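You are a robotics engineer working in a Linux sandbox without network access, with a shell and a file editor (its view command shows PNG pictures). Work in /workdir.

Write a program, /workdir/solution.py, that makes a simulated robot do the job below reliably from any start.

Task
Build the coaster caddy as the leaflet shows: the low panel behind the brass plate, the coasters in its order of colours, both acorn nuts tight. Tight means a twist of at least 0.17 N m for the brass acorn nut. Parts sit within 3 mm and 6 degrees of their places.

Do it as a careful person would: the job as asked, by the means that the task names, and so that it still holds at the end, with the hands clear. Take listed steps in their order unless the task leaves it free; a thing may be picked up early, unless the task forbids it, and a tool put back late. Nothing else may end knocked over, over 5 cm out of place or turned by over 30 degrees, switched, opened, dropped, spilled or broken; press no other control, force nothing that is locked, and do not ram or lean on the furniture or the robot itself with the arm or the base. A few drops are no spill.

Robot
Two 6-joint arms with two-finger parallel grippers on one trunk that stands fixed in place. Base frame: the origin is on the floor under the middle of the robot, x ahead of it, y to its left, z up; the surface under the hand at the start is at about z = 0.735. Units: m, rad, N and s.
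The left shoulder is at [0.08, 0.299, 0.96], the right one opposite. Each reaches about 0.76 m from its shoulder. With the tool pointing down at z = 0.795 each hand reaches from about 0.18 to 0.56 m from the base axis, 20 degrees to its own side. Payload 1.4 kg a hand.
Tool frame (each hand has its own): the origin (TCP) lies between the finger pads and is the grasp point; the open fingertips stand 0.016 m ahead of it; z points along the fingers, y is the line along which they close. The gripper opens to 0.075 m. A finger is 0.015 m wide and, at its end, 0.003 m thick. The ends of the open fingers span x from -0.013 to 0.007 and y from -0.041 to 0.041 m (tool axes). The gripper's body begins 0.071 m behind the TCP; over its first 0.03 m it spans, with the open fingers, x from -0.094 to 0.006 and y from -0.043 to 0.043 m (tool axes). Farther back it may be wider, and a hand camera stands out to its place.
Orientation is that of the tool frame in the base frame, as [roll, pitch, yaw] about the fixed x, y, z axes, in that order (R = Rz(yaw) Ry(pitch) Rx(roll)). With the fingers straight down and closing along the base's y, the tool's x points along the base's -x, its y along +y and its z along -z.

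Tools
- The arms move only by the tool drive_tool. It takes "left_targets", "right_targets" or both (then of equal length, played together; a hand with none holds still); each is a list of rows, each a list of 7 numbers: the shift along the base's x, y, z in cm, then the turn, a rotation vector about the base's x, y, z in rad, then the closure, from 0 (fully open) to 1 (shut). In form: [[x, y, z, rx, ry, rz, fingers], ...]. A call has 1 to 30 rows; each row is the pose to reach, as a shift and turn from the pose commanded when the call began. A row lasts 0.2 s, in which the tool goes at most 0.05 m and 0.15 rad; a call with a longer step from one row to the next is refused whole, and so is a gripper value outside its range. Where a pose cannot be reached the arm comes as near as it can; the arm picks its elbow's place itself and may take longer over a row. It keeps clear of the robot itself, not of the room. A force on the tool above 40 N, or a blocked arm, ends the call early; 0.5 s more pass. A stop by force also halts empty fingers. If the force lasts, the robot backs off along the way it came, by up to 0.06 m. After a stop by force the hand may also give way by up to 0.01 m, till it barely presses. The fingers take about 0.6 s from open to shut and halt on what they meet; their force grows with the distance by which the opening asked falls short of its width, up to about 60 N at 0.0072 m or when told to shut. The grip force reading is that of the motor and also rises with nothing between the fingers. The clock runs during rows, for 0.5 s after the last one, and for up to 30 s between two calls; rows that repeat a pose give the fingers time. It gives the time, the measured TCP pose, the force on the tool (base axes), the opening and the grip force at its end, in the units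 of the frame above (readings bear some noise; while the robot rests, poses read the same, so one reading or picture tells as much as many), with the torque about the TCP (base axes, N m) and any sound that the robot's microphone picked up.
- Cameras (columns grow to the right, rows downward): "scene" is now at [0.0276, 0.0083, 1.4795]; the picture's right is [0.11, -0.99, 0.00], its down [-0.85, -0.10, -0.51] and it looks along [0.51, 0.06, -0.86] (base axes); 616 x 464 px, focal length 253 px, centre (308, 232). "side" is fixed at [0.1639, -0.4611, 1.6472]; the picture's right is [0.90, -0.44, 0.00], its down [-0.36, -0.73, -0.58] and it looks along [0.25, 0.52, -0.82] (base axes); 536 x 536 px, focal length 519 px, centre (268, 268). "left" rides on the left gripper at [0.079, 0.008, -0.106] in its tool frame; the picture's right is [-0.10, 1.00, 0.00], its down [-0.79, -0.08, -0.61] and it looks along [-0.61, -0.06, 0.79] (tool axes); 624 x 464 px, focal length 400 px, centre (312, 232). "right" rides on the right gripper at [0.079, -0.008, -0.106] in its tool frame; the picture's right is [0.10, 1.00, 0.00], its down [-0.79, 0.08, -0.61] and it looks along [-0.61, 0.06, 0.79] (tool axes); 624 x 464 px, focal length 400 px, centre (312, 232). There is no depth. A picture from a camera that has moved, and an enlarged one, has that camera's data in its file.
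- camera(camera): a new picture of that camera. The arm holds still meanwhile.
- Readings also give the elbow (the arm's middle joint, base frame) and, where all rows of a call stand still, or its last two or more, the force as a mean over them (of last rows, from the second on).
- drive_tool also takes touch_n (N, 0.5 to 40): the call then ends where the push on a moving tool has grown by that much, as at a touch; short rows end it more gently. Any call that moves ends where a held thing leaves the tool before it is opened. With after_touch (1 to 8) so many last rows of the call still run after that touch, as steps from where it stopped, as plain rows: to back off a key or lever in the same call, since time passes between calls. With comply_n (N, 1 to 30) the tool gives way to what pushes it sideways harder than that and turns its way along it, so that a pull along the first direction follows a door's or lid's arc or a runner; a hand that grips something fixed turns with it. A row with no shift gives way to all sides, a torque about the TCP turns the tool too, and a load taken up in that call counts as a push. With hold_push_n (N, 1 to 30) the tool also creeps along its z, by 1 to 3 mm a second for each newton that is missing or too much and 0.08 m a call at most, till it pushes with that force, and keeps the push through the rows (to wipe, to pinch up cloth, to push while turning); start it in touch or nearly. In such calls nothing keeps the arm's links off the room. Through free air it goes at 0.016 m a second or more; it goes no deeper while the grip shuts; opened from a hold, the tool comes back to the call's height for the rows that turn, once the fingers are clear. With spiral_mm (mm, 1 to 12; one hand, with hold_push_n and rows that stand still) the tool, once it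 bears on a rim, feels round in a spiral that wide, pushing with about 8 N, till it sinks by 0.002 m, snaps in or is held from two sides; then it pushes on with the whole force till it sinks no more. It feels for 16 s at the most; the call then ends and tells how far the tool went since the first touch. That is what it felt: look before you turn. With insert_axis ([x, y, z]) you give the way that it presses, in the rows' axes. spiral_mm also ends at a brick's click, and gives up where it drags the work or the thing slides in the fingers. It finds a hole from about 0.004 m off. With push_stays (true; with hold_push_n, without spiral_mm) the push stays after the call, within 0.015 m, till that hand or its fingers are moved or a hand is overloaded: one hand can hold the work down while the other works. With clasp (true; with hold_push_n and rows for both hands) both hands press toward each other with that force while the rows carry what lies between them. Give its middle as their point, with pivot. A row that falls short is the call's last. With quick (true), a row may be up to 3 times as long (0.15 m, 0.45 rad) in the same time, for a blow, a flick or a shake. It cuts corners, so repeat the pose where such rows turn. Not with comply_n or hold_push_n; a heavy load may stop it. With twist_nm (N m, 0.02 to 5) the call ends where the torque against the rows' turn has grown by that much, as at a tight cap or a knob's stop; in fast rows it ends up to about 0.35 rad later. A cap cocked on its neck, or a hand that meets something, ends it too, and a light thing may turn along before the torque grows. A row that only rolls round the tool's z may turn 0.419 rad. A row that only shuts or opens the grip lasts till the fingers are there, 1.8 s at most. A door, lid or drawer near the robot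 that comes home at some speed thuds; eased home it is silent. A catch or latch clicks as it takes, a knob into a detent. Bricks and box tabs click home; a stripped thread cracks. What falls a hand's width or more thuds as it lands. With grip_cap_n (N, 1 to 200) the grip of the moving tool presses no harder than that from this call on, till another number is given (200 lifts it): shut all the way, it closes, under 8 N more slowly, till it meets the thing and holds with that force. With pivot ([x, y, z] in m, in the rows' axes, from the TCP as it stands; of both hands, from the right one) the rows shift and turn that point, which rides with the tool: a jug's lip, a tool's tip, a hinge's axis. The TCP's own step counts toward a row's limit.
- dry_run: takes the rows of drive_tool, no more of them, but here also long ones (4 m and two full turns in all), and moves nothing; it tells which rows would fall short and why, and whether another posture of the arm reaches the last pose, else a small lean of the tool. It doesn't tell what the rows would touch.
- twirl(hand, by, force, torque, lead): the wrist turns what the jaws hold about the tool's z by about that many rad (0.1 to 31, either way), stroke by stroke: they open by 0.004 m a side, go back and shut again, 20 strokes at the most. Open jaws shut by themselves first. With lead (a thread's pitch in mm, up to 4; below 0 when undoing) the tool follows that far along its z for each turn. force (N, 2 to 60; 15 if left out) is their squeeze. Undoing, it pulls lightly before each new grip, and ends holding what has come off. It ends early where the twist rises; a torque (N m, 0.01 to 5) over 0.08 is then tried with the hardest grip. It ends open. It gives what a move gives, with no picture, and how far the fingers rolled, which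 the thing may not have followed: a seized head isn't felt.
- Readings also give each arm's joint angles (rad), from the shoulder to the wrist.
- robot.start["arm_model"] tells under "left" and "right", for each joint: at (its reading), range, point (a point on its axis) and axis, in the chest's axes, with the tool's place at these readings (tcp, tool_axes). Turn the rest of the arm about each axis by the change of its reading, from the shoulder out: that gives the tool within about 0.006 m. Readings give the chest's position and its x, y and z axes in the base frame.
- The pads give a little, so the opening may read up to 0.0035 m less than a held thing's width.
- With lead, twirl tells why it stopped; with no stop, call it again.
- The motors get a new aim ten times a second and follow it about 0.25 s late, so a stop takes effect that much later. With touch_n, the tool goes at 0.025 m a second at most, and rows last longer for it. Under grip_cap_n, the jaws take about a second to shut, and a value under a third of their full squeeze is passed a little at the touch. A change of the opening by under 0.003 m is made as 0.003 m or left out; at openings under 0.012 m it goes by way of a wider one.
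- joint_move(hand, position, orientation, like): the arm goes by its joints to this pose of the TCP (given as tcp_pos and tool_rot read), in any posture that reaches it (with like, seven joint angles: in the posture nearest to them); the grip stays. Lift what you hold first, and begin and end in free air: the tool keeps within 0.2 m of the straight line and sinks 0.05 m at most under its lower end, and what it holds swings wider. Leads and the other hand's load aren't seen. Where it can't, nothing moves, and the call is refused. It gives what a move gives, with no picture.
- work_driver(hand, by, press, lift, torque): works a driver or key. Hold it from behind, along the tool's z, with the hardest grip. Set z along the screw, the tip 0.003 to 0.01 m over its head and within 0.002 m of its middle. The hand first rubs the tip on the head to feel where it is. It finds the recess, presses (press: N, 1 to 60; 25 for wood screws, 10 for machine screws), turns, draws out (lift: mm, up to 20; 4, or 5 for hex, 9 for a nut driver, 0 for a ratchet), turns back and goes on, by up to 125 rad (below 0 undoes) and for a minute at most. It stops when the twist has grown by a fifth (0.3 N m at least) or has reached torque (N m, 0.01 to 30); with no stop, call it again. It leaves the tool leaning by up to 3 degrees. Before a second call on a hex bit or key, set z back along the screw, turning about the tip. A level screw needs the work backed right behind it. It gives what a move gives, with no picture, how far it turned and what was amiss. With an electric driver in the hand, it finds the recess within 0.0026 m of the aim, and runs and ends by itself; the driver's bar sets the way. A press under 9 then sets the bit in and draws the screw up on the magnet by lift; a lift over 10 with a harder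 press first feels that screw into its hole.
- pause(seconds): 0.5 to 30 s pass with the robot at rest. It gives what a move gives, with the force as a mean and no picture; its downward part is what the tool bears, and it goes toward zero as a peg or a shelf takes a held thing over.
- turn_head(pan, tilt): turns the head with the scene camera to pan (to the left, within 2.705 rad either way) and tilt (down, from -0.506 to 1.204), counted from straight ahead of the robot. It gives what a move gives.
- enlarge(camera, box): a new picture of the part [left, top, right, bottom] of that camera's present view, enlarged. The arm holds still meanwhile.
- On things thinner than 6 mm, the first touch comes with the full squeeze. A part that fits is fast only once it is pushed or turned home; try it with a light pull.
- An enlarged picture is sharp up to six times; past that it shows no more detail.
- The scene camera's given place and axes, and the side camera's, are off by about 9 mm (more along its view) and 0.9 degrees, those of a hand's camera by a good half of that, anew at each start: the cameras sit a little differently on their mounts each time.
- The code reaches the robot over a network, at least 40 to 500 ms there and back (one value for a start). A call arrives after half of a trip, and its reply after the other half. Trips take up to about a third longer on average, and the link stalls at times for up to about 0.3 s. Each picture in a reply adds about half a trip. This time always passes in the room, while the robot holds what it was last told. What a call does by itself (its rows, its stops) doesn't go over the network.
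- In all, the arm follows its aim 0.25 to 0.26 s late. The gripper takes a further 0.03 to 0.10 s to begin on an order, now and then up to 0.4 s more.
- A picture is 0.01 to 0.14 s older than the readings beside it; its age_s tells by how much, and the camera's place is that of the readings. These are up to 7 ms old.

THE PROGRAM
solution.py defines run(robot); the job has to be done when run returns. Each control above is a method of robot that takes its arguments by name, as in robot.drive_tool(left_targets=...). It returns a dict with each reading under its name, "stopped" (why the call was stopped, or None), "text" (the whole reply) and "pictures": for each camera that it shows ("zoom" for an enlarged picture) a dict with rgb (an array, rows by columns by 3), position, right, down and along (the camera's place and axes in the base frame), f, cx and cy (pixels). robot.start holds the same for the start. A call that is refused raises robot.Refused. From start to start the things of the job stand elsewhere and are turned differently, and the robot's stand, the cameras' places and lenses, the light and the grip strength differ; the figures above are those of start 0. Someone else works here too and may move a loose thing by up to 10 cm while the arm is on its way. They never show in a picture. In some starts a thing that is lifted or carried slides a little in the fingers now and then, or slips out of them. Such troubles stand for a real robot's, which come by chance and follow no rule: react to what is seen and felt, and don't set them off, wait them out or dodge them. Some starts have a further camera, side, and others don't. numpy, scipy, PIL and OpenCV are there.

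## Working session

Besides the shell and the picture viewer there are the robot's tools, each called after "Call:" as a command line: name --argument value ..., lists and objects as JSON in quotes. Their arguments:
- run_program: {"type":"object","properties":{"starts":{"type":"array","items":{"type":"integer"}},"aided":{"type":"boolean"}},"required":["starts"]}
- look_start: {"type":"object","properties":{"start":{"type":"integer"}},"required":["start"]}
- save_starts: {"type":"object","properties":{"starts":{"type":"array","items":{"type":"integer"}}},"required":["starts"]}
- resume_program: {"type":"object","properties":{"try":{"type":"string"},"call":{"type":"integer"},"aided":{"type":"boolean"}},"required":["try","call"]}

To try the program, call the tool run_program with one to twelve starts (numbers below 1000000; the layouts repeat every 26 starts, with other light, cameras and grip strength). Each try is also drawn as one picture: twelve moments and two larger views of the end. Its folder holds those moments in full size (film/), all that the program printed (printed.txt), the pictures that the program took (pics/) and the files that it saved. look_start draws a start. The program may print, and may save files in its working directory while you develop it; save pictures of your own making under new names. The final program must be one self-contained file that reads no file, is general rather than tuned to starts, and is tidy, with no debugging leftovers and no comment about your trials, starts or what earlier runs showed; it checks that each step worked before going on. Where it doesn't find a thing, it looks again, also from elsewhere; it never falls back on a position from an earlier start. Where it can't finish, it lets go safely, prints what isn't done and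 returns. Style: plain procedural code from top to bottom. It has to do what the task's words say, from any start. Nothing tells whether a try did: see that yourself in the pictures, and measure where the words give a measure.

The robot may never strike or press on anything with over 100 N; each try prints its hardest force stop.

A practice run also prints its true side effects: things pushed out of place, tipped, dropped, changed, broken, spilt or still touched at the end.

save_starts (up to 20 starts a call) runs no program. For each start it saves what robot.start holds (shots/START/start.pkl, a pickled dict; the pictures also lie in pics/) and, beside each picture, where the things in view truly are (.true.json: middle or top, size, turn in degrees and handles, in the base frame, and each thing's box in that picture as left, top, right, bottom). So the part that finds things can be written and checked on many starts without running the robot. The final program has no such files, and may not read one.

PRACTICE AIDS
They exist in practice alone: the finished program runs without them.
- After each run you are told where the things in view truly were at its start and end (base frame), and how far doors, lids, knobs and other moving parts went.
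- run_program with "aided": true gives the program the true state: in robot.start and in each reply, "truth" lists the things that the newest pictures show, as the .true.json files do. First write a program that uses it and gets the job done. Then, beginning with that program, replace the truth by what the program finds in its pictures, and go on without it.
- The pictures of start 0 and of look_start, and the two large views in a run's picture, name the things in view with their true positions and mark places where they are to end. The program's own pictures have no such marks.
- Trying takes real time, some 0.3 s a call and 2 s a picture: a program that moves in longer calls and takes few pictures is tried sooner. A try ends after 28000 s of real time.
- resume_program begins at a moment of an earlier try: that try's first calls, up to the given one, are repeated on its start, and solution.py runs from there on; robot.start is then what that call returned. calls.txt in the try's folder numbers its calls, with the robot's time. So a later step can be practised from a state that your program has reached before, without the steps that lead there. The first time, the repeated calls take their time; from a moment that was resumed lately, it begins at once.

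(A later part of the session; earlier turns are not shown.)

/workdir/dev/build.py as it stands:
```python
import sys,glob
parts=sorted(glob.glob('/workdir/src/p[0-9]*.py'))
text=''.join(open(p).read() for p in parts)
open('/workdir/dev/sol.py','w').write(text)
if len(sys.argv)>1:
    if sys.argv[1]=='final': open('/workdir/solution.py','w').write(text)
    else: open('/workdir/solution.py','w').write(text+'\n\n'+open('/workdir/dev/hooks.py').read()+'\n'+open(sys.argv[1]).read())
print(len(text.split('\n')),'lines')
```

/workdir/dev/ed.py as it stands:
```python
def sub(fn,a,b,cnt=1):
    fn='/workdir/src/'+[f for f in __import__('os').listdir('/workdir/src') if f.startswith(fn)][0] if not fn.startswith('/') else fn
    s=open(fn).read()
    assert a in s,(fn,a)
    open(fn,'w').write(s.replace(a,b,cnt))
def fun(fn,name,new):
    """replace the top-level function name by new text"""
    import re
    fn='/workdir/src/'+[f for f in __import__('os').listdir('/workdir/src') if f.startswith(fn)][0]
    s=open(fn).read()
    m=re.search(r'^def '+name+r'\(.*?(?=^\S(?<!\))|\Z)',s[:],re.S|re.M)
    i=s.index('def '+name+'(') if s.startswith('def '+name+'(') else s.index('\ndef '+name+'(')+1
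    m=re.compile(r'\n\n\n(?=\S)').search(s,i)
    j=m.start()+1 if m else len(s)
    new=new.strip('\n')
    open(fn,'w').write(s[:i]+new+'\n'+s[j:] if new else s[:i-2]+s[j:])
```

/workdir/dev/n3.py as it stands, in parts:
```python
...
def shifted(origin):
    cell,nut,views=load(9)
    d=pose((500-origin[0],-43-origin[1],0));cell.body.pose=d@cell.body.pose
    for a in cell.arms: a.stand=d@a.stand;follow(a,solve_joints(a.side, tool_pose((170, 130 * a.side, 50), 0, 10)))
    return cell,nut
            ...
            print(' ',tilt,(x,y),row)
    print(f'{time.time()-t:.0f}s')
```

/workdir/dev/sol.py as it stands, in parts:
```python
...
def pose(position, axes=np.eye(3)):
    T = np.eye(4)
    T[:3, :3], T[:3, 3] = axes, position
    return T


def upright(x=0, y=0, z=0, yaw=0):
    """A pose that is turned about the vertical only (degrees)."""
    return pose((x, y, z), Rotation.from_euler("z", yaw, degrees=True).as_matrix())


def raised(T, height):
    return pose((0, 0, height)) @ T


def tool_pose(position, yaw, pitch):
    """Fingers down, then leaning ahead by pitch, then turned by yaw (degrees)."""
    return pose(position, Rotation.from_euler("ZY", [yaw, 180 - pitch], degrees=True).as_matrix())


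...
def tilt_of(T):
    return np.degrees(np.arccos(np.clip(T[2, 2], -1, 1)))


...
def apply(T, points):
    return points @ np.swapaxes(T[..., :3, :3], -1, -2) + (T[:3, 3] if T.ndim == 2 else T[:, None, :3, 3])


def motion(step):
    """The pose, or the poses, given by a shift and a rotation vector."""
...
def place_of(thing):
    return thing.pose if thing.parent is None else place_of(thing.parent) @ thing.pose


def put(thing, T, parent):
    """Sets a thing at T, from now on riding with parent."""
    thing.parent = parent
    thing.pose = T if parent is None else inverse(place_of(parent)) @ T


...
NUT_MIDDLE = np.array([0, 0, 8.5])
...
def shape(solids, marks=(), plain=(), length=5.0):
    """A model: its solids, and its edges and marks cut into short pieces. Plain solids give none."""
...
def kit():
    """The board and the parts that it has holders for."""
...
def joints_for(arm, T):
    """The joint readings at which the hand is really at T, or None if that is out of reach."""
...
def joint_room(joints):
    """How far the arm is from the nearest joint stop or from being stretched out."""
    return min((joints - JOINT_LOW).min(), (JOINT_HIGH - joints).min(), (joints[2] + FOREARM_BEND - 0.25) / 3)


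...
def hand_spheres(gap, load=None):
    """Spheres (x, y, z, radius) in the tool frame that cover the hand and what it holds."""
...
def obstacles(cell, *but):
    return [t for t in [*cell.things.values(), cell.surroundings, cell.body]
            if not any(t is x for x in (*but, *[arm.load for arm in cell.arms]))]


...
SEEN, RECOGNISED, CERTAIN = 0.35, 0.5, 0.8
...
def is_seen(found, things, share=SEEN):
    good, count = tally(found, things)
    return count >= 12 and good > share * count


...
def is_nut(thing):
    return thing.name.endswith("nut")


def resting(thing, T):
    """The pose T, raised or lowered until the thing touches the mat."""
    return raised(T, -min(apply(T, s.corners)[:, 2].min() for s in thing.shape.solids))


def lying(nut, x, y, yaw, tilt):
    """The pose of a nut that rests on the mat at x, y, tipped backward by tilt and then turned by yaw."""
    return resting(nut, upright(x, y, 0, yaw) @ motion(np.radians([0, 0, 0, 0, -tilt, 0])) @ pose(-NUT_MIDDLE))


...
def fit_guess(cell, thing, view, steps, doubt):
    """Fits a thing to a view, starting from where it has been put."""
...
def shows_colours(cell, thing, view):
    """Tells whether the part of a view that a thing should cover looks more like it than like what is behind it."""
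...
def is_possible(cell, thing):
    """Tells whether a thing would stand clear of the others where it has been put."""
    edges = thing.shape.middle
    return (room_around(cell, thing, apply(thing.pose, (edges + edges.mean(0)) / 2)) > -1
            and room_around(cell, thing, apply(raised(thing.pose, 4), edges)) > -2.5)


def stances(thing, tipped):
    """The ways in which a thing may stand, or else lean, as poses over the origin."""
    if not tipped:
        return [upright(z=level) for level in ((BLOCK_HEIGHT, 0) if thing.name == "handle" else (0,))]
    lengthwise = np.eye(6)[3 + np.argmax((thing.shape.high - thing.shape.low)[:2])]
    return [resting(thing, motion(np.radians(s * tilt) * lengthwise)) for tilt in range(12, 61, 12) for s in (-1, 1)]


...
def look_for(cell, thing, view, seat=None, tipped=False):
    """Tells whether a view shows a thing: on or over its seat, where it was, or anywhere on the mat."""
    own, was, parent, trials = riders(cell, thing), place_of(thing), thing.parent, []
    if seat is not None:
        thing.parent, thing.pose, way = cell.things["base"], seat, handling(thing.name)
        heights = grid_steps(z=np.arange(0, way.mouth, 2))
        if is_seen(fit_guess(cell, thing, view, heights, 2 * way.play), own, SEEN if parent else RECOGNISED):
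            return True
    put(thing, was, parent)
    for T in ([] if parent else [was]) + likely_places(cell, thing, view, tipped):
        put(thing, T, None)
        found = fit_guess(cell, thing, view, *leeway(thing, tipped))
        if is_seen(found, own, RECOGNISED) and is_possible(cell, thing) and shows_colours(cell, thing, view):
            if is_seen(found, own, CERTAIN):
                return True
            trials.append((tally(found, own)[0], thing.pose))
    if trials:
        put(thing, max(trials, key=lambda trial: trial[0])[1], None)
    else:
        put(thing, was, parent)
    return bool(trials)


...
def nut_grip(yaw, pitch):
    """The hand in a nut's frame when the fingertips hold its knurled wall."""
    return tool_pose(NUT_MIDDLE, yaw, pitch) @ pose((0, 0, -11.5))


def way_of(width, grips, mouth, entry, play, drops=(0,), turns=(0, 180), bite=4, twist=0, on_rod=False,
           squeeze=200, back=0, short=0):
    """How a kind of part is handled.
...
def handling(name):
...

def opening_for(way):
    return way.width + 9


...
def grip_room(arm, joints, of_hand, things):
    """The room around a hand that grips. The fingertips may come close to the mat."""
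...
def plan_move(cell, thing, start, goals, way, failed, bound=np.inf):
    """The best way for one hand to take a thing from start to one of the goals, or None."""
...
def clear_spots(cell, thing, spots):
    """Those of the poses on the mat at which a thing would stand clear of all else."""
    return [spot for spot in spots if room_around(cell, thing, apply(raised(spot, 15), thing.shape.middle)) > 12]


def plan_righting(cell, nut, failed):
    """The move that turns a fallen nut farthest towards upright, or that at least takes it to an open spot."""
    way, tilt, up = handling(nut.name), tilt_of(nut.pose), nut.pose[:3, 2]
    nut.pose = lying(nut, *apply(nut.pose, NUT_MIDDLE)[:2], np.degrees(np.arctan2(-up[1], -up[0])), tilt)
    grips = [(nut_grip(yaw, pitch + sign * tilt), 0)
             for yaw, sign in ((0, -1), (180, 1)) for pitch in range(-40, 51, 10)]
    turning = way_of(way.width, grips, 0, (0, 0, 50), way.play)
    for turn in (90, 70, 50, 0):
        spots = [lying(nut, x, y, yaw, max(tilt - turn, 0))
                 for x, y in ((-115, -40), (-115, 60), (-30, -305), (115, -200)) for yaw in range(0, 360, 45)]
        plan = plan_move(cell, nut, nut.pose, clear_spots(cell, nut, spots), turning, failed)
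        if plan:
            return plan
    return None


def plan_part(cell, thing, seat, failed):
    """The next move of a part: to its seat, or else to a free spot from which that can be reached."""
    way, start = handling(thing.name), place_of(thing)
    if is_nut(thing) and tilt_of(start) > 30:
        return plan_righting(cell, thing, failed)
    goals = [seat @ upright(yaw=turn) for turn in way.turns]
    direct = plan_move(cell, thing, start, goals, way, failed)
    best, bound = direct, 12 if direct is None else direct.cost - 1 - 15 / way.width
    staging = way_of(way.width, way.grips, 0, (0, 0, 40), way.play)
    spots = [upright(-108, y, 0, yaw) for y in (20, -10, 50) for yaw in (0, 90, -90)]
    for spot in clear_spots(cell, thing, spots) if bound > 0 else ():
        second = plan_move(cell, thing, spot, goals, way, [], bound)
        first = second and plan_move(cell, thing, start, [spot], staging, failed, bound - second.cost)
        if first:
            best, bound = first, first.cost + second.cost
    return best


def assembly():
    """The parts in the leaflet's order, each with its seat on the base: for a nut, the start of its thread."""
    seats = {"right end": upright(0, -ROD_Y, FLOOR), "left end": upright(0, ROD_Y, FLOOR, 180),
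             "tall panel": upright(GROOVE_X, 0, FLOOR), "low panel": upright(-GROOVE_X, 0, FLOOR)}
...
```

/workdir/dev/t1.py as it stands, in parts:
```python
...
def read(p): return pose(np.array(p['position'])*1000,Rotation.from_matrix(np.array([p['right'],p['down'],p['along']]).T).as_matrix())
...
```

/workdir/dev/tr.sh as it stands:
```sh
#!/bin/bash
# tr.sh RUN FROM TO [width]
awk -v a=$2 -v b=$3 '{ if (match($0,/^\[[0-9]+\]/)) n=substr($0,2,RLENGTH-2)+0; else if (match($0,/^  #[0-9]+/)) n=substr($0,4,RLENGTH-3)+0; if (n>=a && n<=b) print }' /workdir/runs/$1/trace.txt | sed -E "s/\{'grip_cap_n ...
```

```bash
cd /workdir; python3 - <<'EOF'
import glob,re
for f in sorted(glob.glob('runs/*/trace.txt')):
    L=open(f).read().split('\n');plan=None
    for i,l in enumerate(L):
        if ' PLAN ' in l: plan=l
        if 'left the tool' in l:
            nxt=[x for x in L[i:] if 'LOOK_FOR' in x and 'True' in x][:1]
            prev=[x for x in L[:i] if re.search('TAKE|INSERT|ENTER|MOUTH|PLAN',x)][-1]
            try: pr=open(f.replace('trace.txt','printed.txt')).read().strip().split('\n')[-1][:40]
            except: pr='?'
            print(f.split('/')[1],l.split()[0],re.search(r'row \d+',l).group(0),l.split()[2],'|',prev[:32],'|',plan.split('PLAN ')[1][:22],'|',re.sub(' +',' ',nxt[0].split('True')[1])[:60] if nxt else None,'|',pr)
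EOF
```

```text
015_start4 #82 row 7 r10 | [74] PLAN left end r at [  0.    | left end r at [  0.    |  [ 25.55 -169.86 -0. -0.02 0.03 0.38] None | Not done: left nut
015_start4 #574 row 8 r10 | [566] PLAN handle r at [ 0.  0.  | handle r at [ 0.  0. 1 |  [ -87. -210.03 10. 0.09 -0.06 -7.67] None | Not done: left nut
015_start4 #792 row 20 r24 | [781] INSERT left nut False [-10 | left nut r at [-6.  2. | None | Not done: left nut
016_start67 #44 row 6 r10 | [37] PLAN right end r at [  0.   | right end r at [  0.   |  [ 30.5 -240.6 0.01 0. 0.01 0.17] None | Not done: tall panel
016_start67 #106 row 7 l11 | [98] PLAN left end l at [  0.    | left end l at [  0.    |  [-109.28 46.62 -0.01 0.04 0.04 89.73] None | Not done: tall panel
016_start76 #136 row 8 l10 | [128] PLAN tall panel l at [ 0.  | tall panel l at [ 0.   |  [-45.82 244.09 -0.01 -0.05 -3.64 0.07] None | Not done: tall panel
017_start58 #456 row 6 r11 | [447] PLAN right nut r at [-5.   | right nut r at [-5.  2 |  [ 30.47 -300.02 0. 0. 0. 0.16] None | The caddy is built and both nuts are tig
017_start58 #598 row 6 r10 | [591] PLAN left nut r at [-5. -4 | left nut r at [-5. -4. |  [ -15.37 -312.15 0. 0. 0. -0.04] None | The caddy is built and both nuts are tig
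017_start86 #43 row 10 r11 | [36] PLAN right end r at [  0.   | right end r at [  0.   |  [ 29.02 -240.05 0. 0.01 -0.01 -0.52] None | Not done: left end, tall panel, low pane
019_start89 #438 row 5 r10 | [430] PLAN right nut r at [-5.   | right nut r at [-5.  2 |  [ 58.28 -325.48 -0. 0. -0.01 0.15] None | Not done: right nut, left nut
019_start89 #450 row 8 r13 | [449] TAKE right nut True | right nut r at [-5.  0 |  [ 55.41 -205.52 -0. -0. -0. 0.13] None | Not done: right nut, left nut
020_start89 #518 row 7 r10 | [511] PLAN right nut r at [-5.   | right nut r at [-5.  0 |  [-118.02 -33.26 11.68 12.7 -79.87 15.33] None | <run_path>.Unfinished: the right nut did
022_start100 #386 row 11 r11 | [377] PLAN handle r at [ 0.  0.  | handle r at [ 0.  0. 1 |  [ -90.16 -210.11 10. 0.06 -0.06 0.33] None | The caddy is built and both nuts are tig
022_start105 #81 row 8 r10 | [72] PLAN left end r at [  0.    | left end r at [  0.    | None | Not done: left end, tall panel, low pane
023_start105 #80 row 8 r10 | [72] PLAN left end r at [ 0.  0. | left end r at [ 0.  0. |  [ 40.77 -170.06 -0. -0.12 0.01 -0.51] None | 
026_start105 #80 row 8 r11 | [72] PLAN left end r at [ 0.  0. | left end r at [ 0.  0. |  [ 40.9 -170.33 -0.01 -0.01 -0.04 -0.57] None | tall panel no hand can take the tall pan
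032_start111 #181 row 10 r10 | [172] PLAN low panel r at [ 0.   | low panel r at [ 0.  0 |  [-100.19 243.05 -0.01 -0.08 0.21 -0.24] None | Not done: right nut, left nut
032_start111 #421 row 7 r12 | [420] TAKE right nut True | right nut r at [-5.  2 |  [ 44.99 -202.19 19.99 -154.18 36.63 0.18] None | Not done: right nut, left nut
032_start115 #185 row 8 r10 | [176] PLAN tall panel r at [ 0.  | tall panel r at [ 0.   |  [50.31 -0.38 12.61 0.01 0.01 -0.17] base | Not done: tall panel, low panel, first b
```

```bash
cd /workdir; sed -n 150,288p src/p1_shapes.py
```

```text
    angles = (np.arange(count) + 0.5) * 2 * np.pi / count
    return centre + radius * np.c_[np.cos(angles), np.sin(angles)]


def painted(outline, axis, level, facing, inner, outer):
    """The border of a patch of colour on a face."""
    points, normal = lifted(outline, axis, level), np.eye(3)[axis] * facing
    if np.cross(points[1] - points[0], points[2] - points[1]) @ normal < 0:
        points = points[::-1]
    return [(a, b, normal, inner, outer) for a, b in zip(points, np.roll(points, -1, 0))]


def depth_in(solids, points):
    """How far each point lies outside the nearest solid; below zero inside."""
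    return np.min([(points @ s.planes[:, :3].T + s.planes[:, 3]).max(1) for s in solids], axis=0)


def shape(solids, marks=(), plain=(), length=5.0):
    """A model: its solids, and its edges and marks cut into short pieces. Plain solids give none."""
    lines = [(a, b, n1, n2, s.rounding, -1, -1) for s in solids for a, b, n1, n2 in s.edges]
    lines += [(np.array(a), np.array(b), n, n, 0, inner, outer) for a, b, n, inner, outer in marks]
    rows = []
    for a, b, *rest in lines:
        count = max(1, round(np.linalg.norm(b - a) / length))
        rows += [np.hstack([a + (b - a) * (k + 0.5) / count, (b - a) / (2 * count), *rest])
                 for k in range(count)]
    rows, every = np.reshape(rows, (-1, 15)), [*solids, *plain]
    middle, n1, n2 = rows[:, :3], rows[:, 6:9], rows[:, 9:12]
    cosine = (n1 * n2).sum(1, keepdims=True)
    over = [middle + 0.3 * (a + unit(a * cosine - b)) for a, b in ((n1, n2), (n2, n1))]
    rows = rows[(rows[:, 13] >= 0) | (np.minimum(*[depth_in(every, p) for p in over]) > 0)]
    corners = np.concatenate([s.corners for s in every])
    return Record(solids=every, low=corners.min(0), high=corners.max(0), middle=rows[:, :3],
                  half=rows[:, 3:6], n1=rows[:, 6:9], n2=rows[:, 9:12], rounding=rows[:, 12:13],
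                  paint=rows[:, 13:15].astype(int))


def board_shape():
    """The cutting mat with its grid, back rail, label and the holders of the parts."""
    solids = [box((-175, 175), (-370, 370), (-9, 0), MAT, 0),
              box((168.7, 175), (-370, 370), (0, 23.8), PINE, 0)]
    for s in (-1, 1):
        solids += [box((5.4, 74.6), (y + s * 4.1, y + s * 9.4), (0, 15.5), PINE, 0)
                   for y in 150 + 37 * np.arange(6)]
        solids += [box((-4.8, 64.8), (y + s * 9, y + s * 14.6), (0, 13.5), PINE, 0) for y in (-170, -240)]
        solids += [box((x + s * 4.3, x + s * 9.5), (185.4, 304.6), (0, 11.3), PINE, 0) for x in (-45, -100)]
        solids += [box((-114.8, -65.2), (s * 60 - 214.8, s * 60 - 205.2), (0, BLOCK_HEIGHT), PINE, 0)]
    xs, ys, up = -167.49 + 25.39 * np.arange(13), -353.85 + 25.41 * np.arange(29), np.eye(3)[2]
    grid = [((x, ys[0], 0), (x, ys[-1], 0), up, LINE, MAT) for x in xs]
    grid += [((xs[0], y, 0), (160, y, 0), up, LINE, MAT) for y in ys]
    return shape(solids, grid, [box((-165, -131), (-76, 76), (-1, 0.3), PAPER),
                                box((-200, 300), (-450, 450), (-40, -9), TABLE)], length=8)


def base_shape():
    sides = [-84.5, *[(k - 2.5) * SLOT_PITCH + s * 3.7 for k in range(6) for s in (-1, 1)], 84.5]
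    solids = [box((-62, 62), (-112, 112), (0, FLOOR), WALNUT, 2)]
    solids += [box((-45.5, 45.5), sides[k:k + 2], (FLOOR, RIB_TOP), WALNUT, 0.1) for k in range(0, 14, 2)]
    solids += [prism(circle(2.92, 16, (0, y)), 2, (FLOOR, ROD_TOP), BRASS, 0.8) for y in (-ROD_Y, ROD_Y)]
    return shape(solids, plain=[box((-63.5, -62), (-30, 30), (1, FLOOR), BRASS)])


def end_shape():
    """Grooves on the +y face, star on the -y face."""
    top = [(-43.2, SHOULDER), (43.2, SHOULDER), (16.2, END_HEIGHT), (-16.2, END_HEIGHT)]
    solids = [prism(top, 1, (-8, 8), WALNUT, 2.7), box((-47.3, 47.3), (-8, 8), (0, SHOULDER), WALNUT, 1.4),
              prism(circle(26.45, 24, (0, 48)), 1, (-8.6, -8), TAN, 0.1)]
    for s in (-1, 1):
        solids += [box((s * 47.3, s * 53.9), (-8, 3.4), (0, SHOULDER), WALNUT, 1.4),
                   box((s * 53.9, s * 60), (-8, 8), (0, SHOULDER), WALNUT, 1.4)]
    return shape(solids, painted(circle(3.68, 10), 2, END_HEIGHT, 1, HOLE, WALNUT))


def panel_shape(height):
    sheet = box((-3, 3), (-89.5, 89.5), (0, height), TAN, 1.2)
    sheet.materials[np.abs(sheet.planes[:, 0]) < 0.5] = WINE
    return shape([sheet])


def coaster_shape(colour):
    outline = [(32 * sx + 13 * np.cos(a), 45 + 32 * sz + 13 * np.sin(a))
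               for k, (sx, sz) in enumerate([(1, 1), (-1, 1), (-1, -1), (1, -1)])
               for a in (k + np.linspace(0, 1, 5)) * np.pi / 2]
    rings = [line for s in (-1, 1) for radius, inner, outer in ((34.4, TAN, colour), (30.8, colour, TAN))
             for line in painted(circle(radius, 36, (0, 45)), 1, 3 * s, s, inner, outer)]
    return shape([prism(outline, 1, (-3, 3), colour, 0.9)], rings)


def handle_shape():
    solids = [box((-13, 13), ys, (0, HANDLE_HEIGHT), material, 0.5)
              for ys, material in (((-108, -58.7), WALNUT), ((-58.7, 58.7), RED), ((58.7, 108), WALNUT))]
    return shape(solids, [line for y in (-ROD_Y, ROD_Y)
                          for line in painted(circle(4.17, 10, (0, y)), 2, HANDLE_HEIGHT, 1, HOLE, WALNUT)])


def nut_shape():
    profile = [(11.8, 0), (12.35, 0.6), (12.35, 11.7), (10.4, 14.9), (7.9, 17.4), (4.8, 19), (2, 19.7)]
    return shape([solid(np.concatenate([lifted(circle(r, 24), 2, z) for r, z in profile]), BRASS, 0)],
                 painted(circle(3.3, 10), 2, 0, -1, HOLE, BRASS))


# Sections of a finger in the tool frame: z, x of its near and far edge, y of its outer and inner face.
FINGER_SECTIONS = np.array([
    [15.0, 5.42, -5.13, 2.91, 0.09], [7.2, 5.47, -13.38, 4.31, 0.19], [-5.8, 5.46, -23.88, 6.6, 0.39],
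    [-12.8, 5.81, -30.49, 7.72, 0.94], [-19.8, 5.96, -36.56, 10.52, 1.29], [-27.8, 5.98, -44.1, 13.87, 1.86],
    [-37.8, 5.97, -55, 18.09, 1], [-47.8, 5.86, -75, 22.4, 1], [-71, 6, -88, 30, 1]])


def finger_shape(side):
    cuts = [[(near, side * outer, z), (near, side * inner, z), (far, side * inner, z)]
            for z, near, far, outer, inner in FINGER_SECTIONS]
    slabs = [solid(a + b, FINGER, 0) for a, b in zip(cuts, cuts[1:])]
    return shape(slabs[:6], plain=slabs[6:], length=2.5)


def gripper_shape():
    return shape([], plain=[box((-94, 6), (-43, 43), (-101, -71), ROBOT),
                            prism(circle(32, 8, (-44, 0)), 2, (-200, -101), ROBOT),
                            box((-15, 60), (-8, 8), (-140, -120), ROBOT)])


def link_shape(length):
    return shape([], plain=[prism(circle(45, 8), 2, (-35, length + 35), ROBOT)])


def new_thing(name, model, T=np.eye(4), parent=None):
    return Record(name=name, shape=model, pose=T, home=T, parent=parent, dropped=False)


def kit():
    """The board and the parts that it has holders for."""
    end = end_shape()
    things = [new_thing("board", board_shape()), new_thing("base", base_shape()),
              new_thing("right end", end, upright(30, -240)), new_thing("left end", end, upright(30, -170)),
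              new_thing("tall panel", panel_shape(64), upright(-45, 245)),
              new_thing("low panel", panel_shape(36), upright(-100, 245)),
              new_thing("handle", handle_shape(), upright(-90, -210, BLOCK_HEIGHT))]
    things += [new_thing(f"coaster {k}", coaster_shape(BLACK), upright(40, 150 + 37 * k)) for k in range(6)]
    return {thing.name: thing for thing in things}
```

```bash
cd /workdir/dev; export OMP_NUM_THREADS=1; python3 - <<'EOF'
from ed import *
fun('p6','plan_righting','''def plan_righting(cell, nut, failed):
    """The move that stands a fallen nut up, or else lays it on its side, or at least where it is easier to turn."""
    way, tilt, up = handling(nut.name), tilt_of(nut.pose), nut.pose[:3, 2]
    yaws, all_round = [np.degrees(np.arctan2(-up[1], -up[0]))], range(0, 360, 45)
    if tilt > 170:
        tilt, yaws = 180, all_round
    starts = [lying(nut, *apply(nut.pose, NUT_MIDDLE)[:2], yaw, tilt) for yaw in yaws]
    grips = [(nut_grip(yaw, pitch + sign * tilt), 0)
             for yaw, sign in ((0, -1), (180, 1)) for pitch in range(-40, 51, 10)]
    turning = way_of(way.width, grips, 0, (0, 0, 50), way.play)
    for left in [max(tilt - turn, 0) for turn in (90, 70, 50) if tilt - turn < 100] + [tilt]:
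        spots = [lying(nut, x, y, yaw, left) for x, y in ((-115, -40), (-115, 60), (-30, -305), (115, -200))
                 for yaw in (all_round if left < 42 else (0, 45, 90, -45) if x < -100 else (0,))]
        for start in starts:
            plan = plan_move(cell, nut, start, clear_spots(cell, nut, spots), turning, failed)
            if plan:
                nut.pose = start
                return plan
    return None
''')
sub('p6','''def opening_for(way):''','''def edge_handling(panel):
    """A panel that lies flat is taken by its long edges, pushed into its grooves by a level hand and let fall."""
    height, way = panel.shape.high[2], handling(panel.name)
    faces = [motion(np.radians([0, 0, 0, 0, side * 90, 0])) for side in (-1, 1)]
    grips = [(pose((0, y, height / 2)) @ face @ tool_pose((0, 0, -1), yaw, pitch) @ pose((0, 0, -15)),
              (y / 40) ** 2 + (pitch / 50) ** 2)
             for face in faces for y in range(-45, 46, 15) for yaw in (90, -90) for pitch in range(-30, 46, 15)]
    return way_of(height, grips, way.mouth, way.entry, way.play, drops=range(24, 55, 6))


def opening_for(way):''')
sub('p6','''        return plan_righting(cell, thing, failed)
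''','''        return plan_righting(cell, thing, failed)
    if thing.name.endswith("panel") and abs(start[2, 0]) > 0.85:
        way = edge_handling(thing)
''')
sub('p5','''    return [resting(thing, motion(np.radians(s * tilt) * lengthwise)) for tilt in range(12, 61, 12) for s in (-1, 1)]''',
'''    tilts = [*range(12, 61, 12), *((75, 90) if thing.name.endswith("panel") else ())]
    return [resting(thing, motion(np.radians(s * tilt) * lengthwise)) for tilt in tilts for s in (-1, 1)]''')
sub('p5','"""The ways in which a thing may stand, or else lean, as poses over the origin."""','"""The ways in which a thing may stand, or else lean or lie, as poses over the origin."""')
sub('p5','''        if is_seen(fit_guess(cell, thing, view, heights, 2 * way.play), own, SEEN if parent else RECOGNISED):
            return True''','''        found = fit_guess(cell, thing, view, heights, 2 * way.play)
        if is_seen(found, own, SEEN) if parent else is_seen(found, own, RECOGNISED) and shows_colours(cell, thing, view):
            return True''')
EOF
python3 build.py; cat > n4.py <<'EOF'
from n1 import *
from n3 import shifted
def pd(p):
    if not p: return 'NONE'
    T=p.goal@p.grip
    return f"{p.arm.name[0]} g{p.grip[:3,3].round()} z{T[:3,2].round(1)} x{T[:3,0].round(1)} c{p.cost:.1f} d{p.drop}"
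for origin in eval(sys.argv[1]):
    cell,nut=shifted(origin);print(origin);t=time.time();K=kit();seats=assembly()
    for k,n in enumerate([n for n in seats if n.endswith('coaster')]): put(cell.things[n],K[f'coaster {k}'].pose,None)
    put(cell.things['handle'],K['handle'].pose,None);put(nut,upright(50,-320),None)
    for name in ('low panel','tall panel'):
        th=cell.things[name];put(th,K[name].pose,None)
        for x,y,yaw,s in [(-112,63,0,-1),(-108,20,10,-1),(-120,245,0,-1),(-120,100,90,1),(-120,-40,-70,1)]:
            th.pose=resting(th,upright(x,y,0,yaw)@motion(np.radians([0,0,0,0,90*s,0])))
            t=time.time();p=plan_part(cell,th,place_of(cell.things['base'])@seats[name],[])
            print(' ',name,(x,y,yaw,s),is_possible(cell,th),pd(p),f'{time.time()-t:.0f}s')
        th.pose=K[name].pose
EOF
(python3 n4.py "[(500,-43),(450,57)]" > /tmp/a.txt &  python3 n4.py "[(500,-143)]" > /tmp/b.txt; wait); cat /tmp/a.txt /tmp/b.txt
```

```text
1983 lines
(500, -43)
  low panel (-112, 63, 0, -1) True NONE 0s
  low panel (-108, 20, 10, -1) True NONE 0s
  low panel (-120, 245, 0, -1) True NONE 0s
  low panel (-120, 100, 90, 1) False NONE 0s
  low panel (-120, -40, -70, 1) False NONE 0s
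  tall panel (-112, 63, 0, -1) True NONE 0s
  tall panel (-108, 20, 10, -1) True NONE 0s
  tall panel (-120, 245, 0, -1) True NONE 0s
  tall panel (-120, 100, 90, 1) False NONE 0s
  tall panel (-120, -40, -70, 1) False NONE 0s
(450, 57)
  low panel (-112, 63, 0, -1) True NONE 0s
  low panel (-108, 20, 10, -1) True NONE 0s
  low panel (-120, 245, 0, -1) True NONE 0s
  low panel (-120, 100, 90, 1) False NONE 0s
  low panel (-120, -40, -70, 1) False NONE 0s
  tall panel (-112, 63, 0, -1) True NONE 0s
  tall panel (-108, 20, 10, -1) True NONE 0s
  tall panel (-120, 245, 0, -1) True NONE 0s
  tall panel (-120, 100, 90, 1) False NONE 0s
  tall panel (-120, -40, -70, 1) False NONE 1s
(500, -143)
  low panel (-112, 63, 0, -1) True NONE 0s
  low panel (-108, 20, 10, -1) True NONE 0s
  low panel (-120, 245, 0, -1) True NONE 0s
  low panel (-120, 100, 90, 1) False NONE 0s
  low panel (-120, -40, -70, 1) False NONE 0s
  tall panel (-112, 63, 0, -1) True NONE 0s
  tall panel (-108, 20, 10, -1) True NONE 0s
  tall panel (-120, 245, 0, -1) True NONE 0s
  tall panel (-120, 100, 90, 1) False NONE 0s
  tall panel (-120, -40, -70, 1) False NONE 0s
```

```bash
cd /workdir/dev; export OMP_NUM_THREADS=1; cat > n5.py <<'EOF'
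from n1 import *
from n3 import shifted
for origin in eval(sys.argv[1]):
    cell,nut=shifted(origin);print(origin);K=kit();seats=assembly()
    for k,n in enumerate([n for n in seats if n.endswith('coaster')]): put(cell.things[n],K[f'coaster {k}'].pose,None)
    put(cell.things['handle'],K['handle'].pose,None);put(nut,upright(50,-320),None)
    for name in ('low panel','tall panel'):
        th=cell.things[name];put(th,K[name].pose,None);way=edge_handling(th);of=hand_spheres(opening_for(way));things=obstacles(cell,th)
        for arm in cell.arms:
            ok={}
            for g,c in way.grips:
                for drop in range(18,61,6):
                    T=raised(seats[name],drop)@g;j=joints_for(arm,T)
                    if j is not None:
                        r=grip_room(arm,j,of,things);key=(round(np.degrees(np.arctan2(T[1,2],T[0,2]))),int(np.sign(T[2,1])))
                        ok.setdefault(key,[]).append((drop,round(T[1,3]),round(r,1),round(joint_room(j),2)))
            print(' ',name,arm.name)
            for k,v in sorted(ok.items()):
                good=[x for x in v if x[2]>2]
                print('     ',k,len(v),len(good),min(good) if good else max(v,key=lambda x:x[2]))
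        th.pose=K[name].pose
EOF
python3 n5.py "[(500,-43),(450,57)]"
```

```text
(500, -43)
  low panel left
      (-15, 1) 10 8 (30, -41, np.float64(5.7), np.float64(0.03))
      (0, 1) 39 31 (30, -45, np.float64(5.7), np.float64(0.23))
      (15, -1) 18 14 (30, -49, np.float64(5.7), np.float64(0.09))
      (15, 1) 56 38 (30, 11, np.float64(5.7), np.float64(0.2))
  low panel right
      (-30, -1) 8 6 (30, -38, np.float64(5.7), np.float64(0.02))
      (-15, -1) 32 25 (30, 4, np.float64(5.7), np.float64(0.02))
  tall panel left
      (-45, 1) 12 0 (18, -34, 0, np.float64(0.02))
      (-30, -1) 9 0 (54, -38, np.float64(-11.9), np.float64(0.05))
      (-30, 1) 26 1 (60, 8, np.float64(2.8), np.float64(0.03))
      (-15, -1) 12 2 (54, -41, np.float64(6.0), np.float64(0.07))
      (-15, 1) 48 6 (54, 19, np.float64(6.0), np.float64(0.1))
      (0, -1) 28 6 (54, -45, np.float64(6.0), np.float64(0.15))
      (0, 1) 56 4 (54, 30, np.float64(6.0), np.float64(0.21))
      (15, -1) 52 6 (54, -49, np.float64(2.8), np.float64(0.3))
      (15, 1) 56 2 (54, 41, np.float64(6.0), np.float64(0.33))
      (30, -1) 56 4 (54, -22, np.float64(6.0), np.float64(0.1))
      (30, 1) 32 0 (18, -8, 0, np.float64(0.02))
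  tall panel right
      (-30, -1) 56 0 (18, -38, 0, np.float64(0.19))
      (-30, 1) 48 2 (60, 8, np.float64(5.0), np.float64(0.15))
      (-15, -1) 56 2 (54, -41, np.float64(6.0), np.float64(0.14))
      (-15, 1) 14 3 (54, 34, np.float64(6.0), np.float64(0.04))
      (0, -1) 38 1 (60, -30, 8, np.float64(0.02))
      (15, -1) 8 0 (54, 26, np.float64(-10.4), np.float64(0.02))
(450, 57)
  low panel left
      (15, 1) 17 11 (36, -49, np.float64(2.3), np.float64(0.11))
      (30, -1) 10 6 (30, 8, np.float64(5.9), np.float64(0.01))
      (30, 1) 8 3 (48, 22, np.float64(4.8), np.float64(0.02))
  low panel right
      (-15, -1) 32 24 (30, -41, np.float64(5.7), np.float64(0.05))
      (-15, 1) 14 0 (18, 19, 0, np.float64(0.01))
      (0, -1) 42 3 (48, 45, np.float64(2.3), np.float64(0.25))
      (15, -1) 11 0 (18, 41, 0, np.float64(0.02))
  tall panel left
      (0, 1) 4 0 (42, -45, np.float64(-19.4), np.float64(0.01))
      (15, 1) 38 0 (18, -49, 0, np.float64(0.19))
      (30, -1) 18 2 (54, -22, np.float64(6.0), np.float64(0.02))
      (30, 1) 56 0 (18, -52, 0, np.float64(0.08))
  tall panel right
      (-15, -1) 56 2 (54, -41, np.float64(6.0), np.float64(0.25))
      (-15, 1) 47 4 (54, 19, np.float64(6.0), np.float64(0.19))
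      (0, -1) 56 4 (54, -45, np.float64(6.0), np.float64(0.13))
      (0, 1) 20 6 (54, 15, np.float64(3.6), np.float64(0.04))
      (15, -1) 40 4 (54, -34, np.float64(6.0), np.float64(0.01))
      (15, 1) 3 2 (54, 41, np.float64(6.0), np.float64(0.02))
      (30, -1) 16 0 (18, 38, 0, np.float64(0.05))
      (45, -1) 2 0 (54, 34, np.float64(-18.1), np.float64(0.01))
```

```bash
cd /workdir/dev; export OMP_NUM_THREADS=1; python3 - <<'EOF'
from ed import *
fun('p6','edge_handling','''def edge_handling(panel):
    """A panel that lies flat is taken by its long edges and let fall into the front grooves by a level hand."""
    height, way = panel.shape.high[2], handling("low panel")
    faces = [pose((0, 0, height / 2)) @ motion(np.radians([0, 0, 0, 0, side * 90, 0])) for side in (-1, 1)]
    grips = [(face @ tool_pose((0, 0, abs(pitch) / 15 - 0.3), yaw, pitch) @ pose((0, 0, -15)), (pitch / 30) ** 2)
             for face in faces for yaw in (90, -90) for pitch in range(-20, 31, 5)]
    return way_of(height, grips, way.mouth, way.entry, way.play, drops=(30, 36, 42))
''')
fun('p6','plan_part','''def plan_part(cell, thing, seat, failed):
    """The next move of a part: to its seat, or else to a free spot from which that can be reached."""
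    way, start = handling(thing.name), place_of(thing)
    spots = [upright(-108, y, 0, yaw) for y in (20, -10, 50) for yaw in (0, 90, -90)]
    if is_nut(thing) and tilt_of(start) > 30:
        return plan_righting(cell, thing, failed)
    if thing.name.endswith("panel") and abs(start[2, 0]) > 0.85:
        way, seat = edge_handling(thing), place_of(cell.things["base"]) @ assembly()["low panel"]
        flat = resting(thing, motion(np.radians([0, 0, 0, 0, -90 * np.sign(start[2, 0]), 0])) @ pose((0, 0, -way.width / 2)))
        spots = [upright(-125, y, 0, yaw) @ flat for y in (20, -40, 80) for yaw in (0, 180)]
    goals = [seat @ upright(yaw=turn) for turn in way.turns]
    direct = plan_move(cell, thing, start, goals, way, failed)
    best, bound = direct, 12 if direct is None else direct.cost - 1 - 15 / way.width
    staging = way_of(way.width, way.grips, 0, (0, 0, 40), way.play)
    for spot in clear_spots(cell, thing, spots) if bound > 0 else ():
        second = plan_move(cell, thing, spot, goals, way, [], bound)
        first = second and plan_move(cell, thing, start, [spot], staging, failed, bound - second.cost)
        if first:
            best, bound = first, first.cost + second.cost
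    return best
''')
EOF
python3 build.py; sed -i 's/\[(-112,63,0,-1),(-108,20,10,-1),(-120,245,0,-1),(-120,100,90,1),(-120,-40,-70,1)\]/[(-112,63,0,-1),(-176,63,0,1),(-108,20,10,-1),(-120,245,0,-1),(-120,150,20,1),(-100,150,90,1),(-100,150,90,-1)]/; s/c{p.cost:.1f} d{p.drop}"/c{p.cost:.1f} d{p.drop} {p.goal[:3,3].round()}"/' n4.py
(python3 n4.py "[(500,-43),(450,57)]" > /tmp/a.txt &  python3 n4.py "[(500,-143)]" > /tmp/b.txt; wait); cat /tmp/a.txt /tmp/b.txt
```

```text
1984 lines
(500, -43)
  low panel (-112, 63, 0, -1) True NONE 0s
  low panel (-176, 63, 0, 1) True l g[-15.  -1.  18.] z[ 1.   0.1 -0. ] x[-0.1  1.  -0. ] c3.6 d30 [-50.  -0.  10.] 0s
  low panel (-108, 20, 10, -1) True r g[15. -3. 18.] z[-0.  -0.2 -1. ] x[ 0.  -1.   0.2] c1.2 d0 [-143.   20.    3.] 0s
  low panel (-120, 245, 0, -1) True NONE 0s
  low panel (-120, 150, 20, 1) False NONE 0s
  low panel (-100, 150, 90, 1) True NONE 0s
  low panel (-100, 150, 90, -1) True NONE 0s
  tall panel (-112, 63, 0, -1) True NONE 0s
  tall panel (-176, 63, 0, 1) True l g[-15.  -1.  32.] z[ 1.   0.1 -0. ] x[-0.1  1.  -0. ] c3.2 d30 [-50.  -0.  10.] 0s
  tall panel (-108, 20, 10, -1) True r g[15. -3. 32.] z[-0.  -0.2 -1. ] x[ 0.  -1.   0.2] c1.5 d0 [-157.   20.    3.] 0s
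  tall panel (-120, 245, 0, -1) True NONE 0s
  tall panel (-120, 150, 20, 1) False NONE 0s
  tall panel (-100, 150, 90, 1) False NONE 0s
  tall panel (-100, 150, 90, -1) False NONE 0s
(450, 57)
  low panel (-112, 63, 0, -1) True l g[15. -3. 18.] z[-0.  -0.2 -1. ] x[ 0.  -1.   0.2] c1.0 d0 [-143.   80.    3.] 0s
  low panel (-176, 63, 0, 1) True l g[-15.  -5.  18.] z[ 0.9  0.3 -0. ] x[-0.3  0.9 -0. ] c6.3 d42 [-50.  -0.  10.] 0s
  low panel (-108, 20, 10, -1) True l g[15. -3. 18.] z[-0.  -0.2 -1. ] x[ 0.  -1.   0.2] c1.0 d0 [-143.   80.    3.] 0s
  low panel (-120, 245, 0, -1) True NONE 0s
  low panel (-120, 150, 20, 1) False l g[-15.   3.  18.] z[-0.  -0.2 -1. ] x[-0.  -1.   0.2] c2.5 d0 [-143.   80.    3.] 0s
  low panel (-100, 150, 90, 1) True NONE 0s
  low panel (-100, 150, 90, -1) True NONE 0s
  tall panel (-112, 63, 0, -1) True l g[15.  3. 32.] z[ 0.   0.2 -1. ] x[0.  1.  0.2] c1.8 d0 [-157.   20.    3.] 0s
  tall panel (-176, 63, 0, 1) True l g[-15.  -5.  32.] z[ 0.9  0.3 -0. ] x[-0.3  0.9 -0. ] c5.3 d42 [-50.  -0.  10.] 0s
  tall panel (-108, 20, 10, -1) True NONE 0s
  tall panel (-120, 245, 0, -1) True NONE 0s
  tall panel (-120, 150, 20, 1) False NONE 0s
  tall panel (-100, 150, 90, 1) False NONE 0s
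  tall panel (-100, 150, 90, -1) False NONE 0s
(500, -143)
  low panel (-112, 63, 0, -1) True l g[15.  1. 18.] z[ 1.   0.1 -0. ] x[ 0.1 -1.   0. ] c3.9 d30 [-50.  -0.  10.] 0s
  low panel (-176, 63, 0, 1) True l g[-15.   1.  18.] z[ 1.  -0.1 -0. ] x[ 0.1  1.  -0. ] c3.6 d30 [-50.  -0.  10.] 0s
  low panel (-108, 20, 10, -1) True r g[15. -0. 18.] z[ 0.  0. -1.] x[-0. -1. -0.] c0.3 d0 [-107.   80.    3.] 0s
  low panel (-120, 245, 0, -1) True l g[15.  1. 18.] z[ 1.   0.1 -0. ] x[ 0.1 -1.   0. ] c5.5 d30 [-50.  -0.  10.] 0s
  low panel (-120, 150, 20, 1) False r g[-15.  -1.  18.] z[ 0.   0.1 -1. ] x[-0.  -1.  -0.1] c0.4 d0 [-143.   80.    3.] 0s
  low panel (-100, 150, 90, 1) True NONE 0s
  low panel (-100, 150, 90, -1) True NONE 0s
  tall panel (-112, 63, 0, -1) True l g[15.  1. 32.] z[ 1.   0.1 -0. ] x[ 0.1 -1.   0. ] c3.4 d30 [-50.  -0.  10.] 0s
  tall panel (-176, 63, 0, 1) True l g[-15.   1.  32.] z[ 1.  -0.1 -0. ] x[ 0.1  1.  -0. ] c3.4 d30 [-50.  -0.  10.] 0s
  tall panel (-108, 20, 10, -1) True NONE 0s
  tall panel (-120, 245, 0, -1) True l g[15.  1. 32.] z[ 1.   0.1 -0. ] x[ 0.1 -1.   0. ] c5.5 d30 [-50.  -0.  10.] 0s
  tall panel (-120, 150, 20, 1) False NONE 0s
  tall panel (-100, 150, 90, 1) False NONE 0s
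  tall panel (-100, 150, 90, -1) False NONE 0s
```

```bash
cd /workdir/runs/032_start115; ls pics | awk -F_ '$1>=170 && $1<=215' | grep png | tr '\n' ' '; ls o_01[789]* o_02[01]* | tr '\n' ' '; ls film; cd /workdir; dev/tr.sh 032_start115 176 200 150
```

```text
180_left.png 181_right.png 182_zoom.png 186_left.png 187_right.png 188_zoom.png 193_left.png 194_zoom.png 202_left.png 203_zoom.png 212_right.png 213_zoom.png o_0171.jpg o_0180.jpg o_0189.jpg o_0190.jpg o_0191.jpg o_0193.jpg o_0198.jpg o_0201.jpg o_0202.jpg o_0203.jpg o_0205.jpg o_0208.jpg o_0210.jpg o_0211.jpg o_0212.jpg o_0214.jpg o_0217.jpg o_0219.jpg 00_0s.png
01_19s.png
02_68s.png
03_96s.png
04_126s.png
05_160s.png
06_233s.png
07_294s.png
08_373s.png
09_472s.png
10_690s.png
11_779s.png
 #176 t326.8 l5 F[-0.2, -0.1, -0.6] Mz0.03 gap 13.2 0.2 
[176] -> err [0.21 -0.02 0.86 0.01 0.02 -0. ]
[176] PLAN tall panel r at [0. 0. 44.] yaw 90 pitch 50 goal [51. -1. 10.] -0 cost 1.32 drop 0
 #177 t334.4 l28 F[1.2, 0.3, 0.4] Mz0.02 gap 13.2 0.1 
 #178 t340.8 r28 F[-0.1, 0.1, 0.5] Mz-0.02 gap 15.0 0.0 
[180] look board:188/0.87 base:118/0.88 tall panel:133/0.88 rel base [0.41 -0.11 0.08]
 #181 t343.8 r3 F[-2.2, -1.4, -0.3] Mz0.01 gap 15.0 0.1 
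[181] -> err [0.74 0.5 0.5 -0.11 0.08 -0.01]
 #182 t345.7 r6 F[-0.3, -0.2, 0.6] Mz0.02 gap 15.0 0.0 
[182] -> err [-1.15 -0.09 -0.89 0.06 -0.04 -0.06]
 #183 t346.9 r2 F[-0.8, -0.3, 2.2] Mz0.01 gap 15.0 0.0 
[183] -> err [0.46 0.12 -0.03 0.05 0.07 0.01]
 #184 t348.5 r3 F[0.6, -0.3, 1.4] Mz0.01 gap 5.1 60.0 
 #185 t350.7 r10 F[-0.4, 0.5, -2.0] Mz-0.03 gap 0.0 45.8 stopped in row 8 (right hand): the held thing left the tool; the commanded pose is now the me
 #186 t352.4 pause {'seconds': 1} F[-0.5, -0.3, -0.4] Mz0.01 gap 0.0 46.3 
 #187 t354.5 r6 F[-1.0, 0.0, -1.7] Mz0.03 gap 0.0 46.1 
[187] -> err [0.94 -0.97 0.98 -0.03 0.12 0.09]
 #188 t360.5 r26 F[-1.3, 0.7, -1.1] Mz0.03 gap 0.0 46.0 
[189] look board:315/0.76 base:292/0.85 rel base [-0.06 -0.31 -0.1 ]
[189] SNAP tall panel [-109.2 293.77 -0.23 0.01 -5.01 0.04]
[189] LOOK_FOR tall panel False [-108.52 50.05 0. 0. 0. -0.01] None
[190] look board:259/0.92 base:158/0.80 rel base [-0.08 -0.24 -0.07]
[190] SNAP tall panel [168.7 0.67 0.17 0.09 5.13 2.26]
[190] SNAP tall panel [-105.84 -210.86 0.01 -0.02 2.97 -0.05]
[190] SNAP tall panel [-105.83 -191.36 0.01 -0.02 2.96 -0.09]
[190] LOOK_FOR tall panel False [-108.52 50.05 0. 0. 0. -0.01] None
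[191] look board:374/0.80 base:150/0.85 rel base [-0.34 -0.39 -0.27]
[191] LOOK_FOR tall panel False [-108.52 50.05 0. 0. 0. -0.01] None
 #192 t383.5 l21 F[-0.2, 0.5, -0.3] Mz-0.02 gap 13.2 0.1 
[193] look board:414/0.81 base:230/0.92 rel base [-0.32 -0.24 -0.17]
[193] LOOK_FOR tall panel True [50.31 -0.38 12.61 0.01 0.01 -0.17] base
[193] PLAN tall panel r at [0. 0. 58.] yaw 90 pitch 50 goal [50. -0. 10.] -0 cost 2.05 drop 0
 #194 t390.2 l20 F[0.8, 1.2, 1.8] Mz-0.03 gap 13.2 0.1 
 #195 t397.4 r30 F[-3.8, -0.9, 0.1] Mz0.0 gap 15.0 0.0 
 #196 t398.6 r2 F[0.7, -0.8, 0.4] Mz0.01 gap 15.0 0.1 
[198] look board:84/0.95 base:320/0.72 tall panel:96/0.27 rel base [0.01 -0.33 -0.12]
[198] TAKE tall panel False
 #199 t407.2 r30 F[0.4, -0.9, 0.8] Mz-0.03 gap 15.0 0.0 
 #200 t408.2 r1 F[-0.2, 0.8, -0.1] Mz0.0 gap 15.0 0.1 
```

```bash
cd /workdir/dev; export OMP_NUM_THREADS=1; (timeout 500 python3 replay2.py 032_start115 > /tmp/r115.txt 2>&1 &); cd /workdir/runs/032_start115; python3 -c "
import cv2,numpy as np,glob
fs=sorted(glob.glob('pics/*.png'),key=lambda f:int(f.split('/')[1].split('_')[0]))
print([f.split('/')[1] for f in fs if 186<=int(f.split('/')[1].split('_')[0])<=260])
a=cv2.imread('o_0189.jpg');b=cv2.imread('o_0193.jpg')
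cv2.imwrite('/tmp/v1.png',np.hstack([a[:690],b[:690]]))"
```

```text
['186_left.png', '187_right.png', '188_zoom.png', '193_left.png', '194_zoom.png', '202_left.png', '203_zoom.png', '212_right.png', '213_zoom.png', '223_zoom.png', '224_zoom.png', '225_zoom.png', '228_left.png', '233_right.png', '234_zoom.png', '237_zoom.png', '238_zoom.png', '239_zoom.png', '242_right.png', '244_right.png', '245_zoom.png', '248_zoom.png', '249_zoom.png', '250_zoom.png', '252_right.png', '255_right.png', '256_zoom.png', '258_zoom.png', '259_zoom.png', '260_zoom.png']
```

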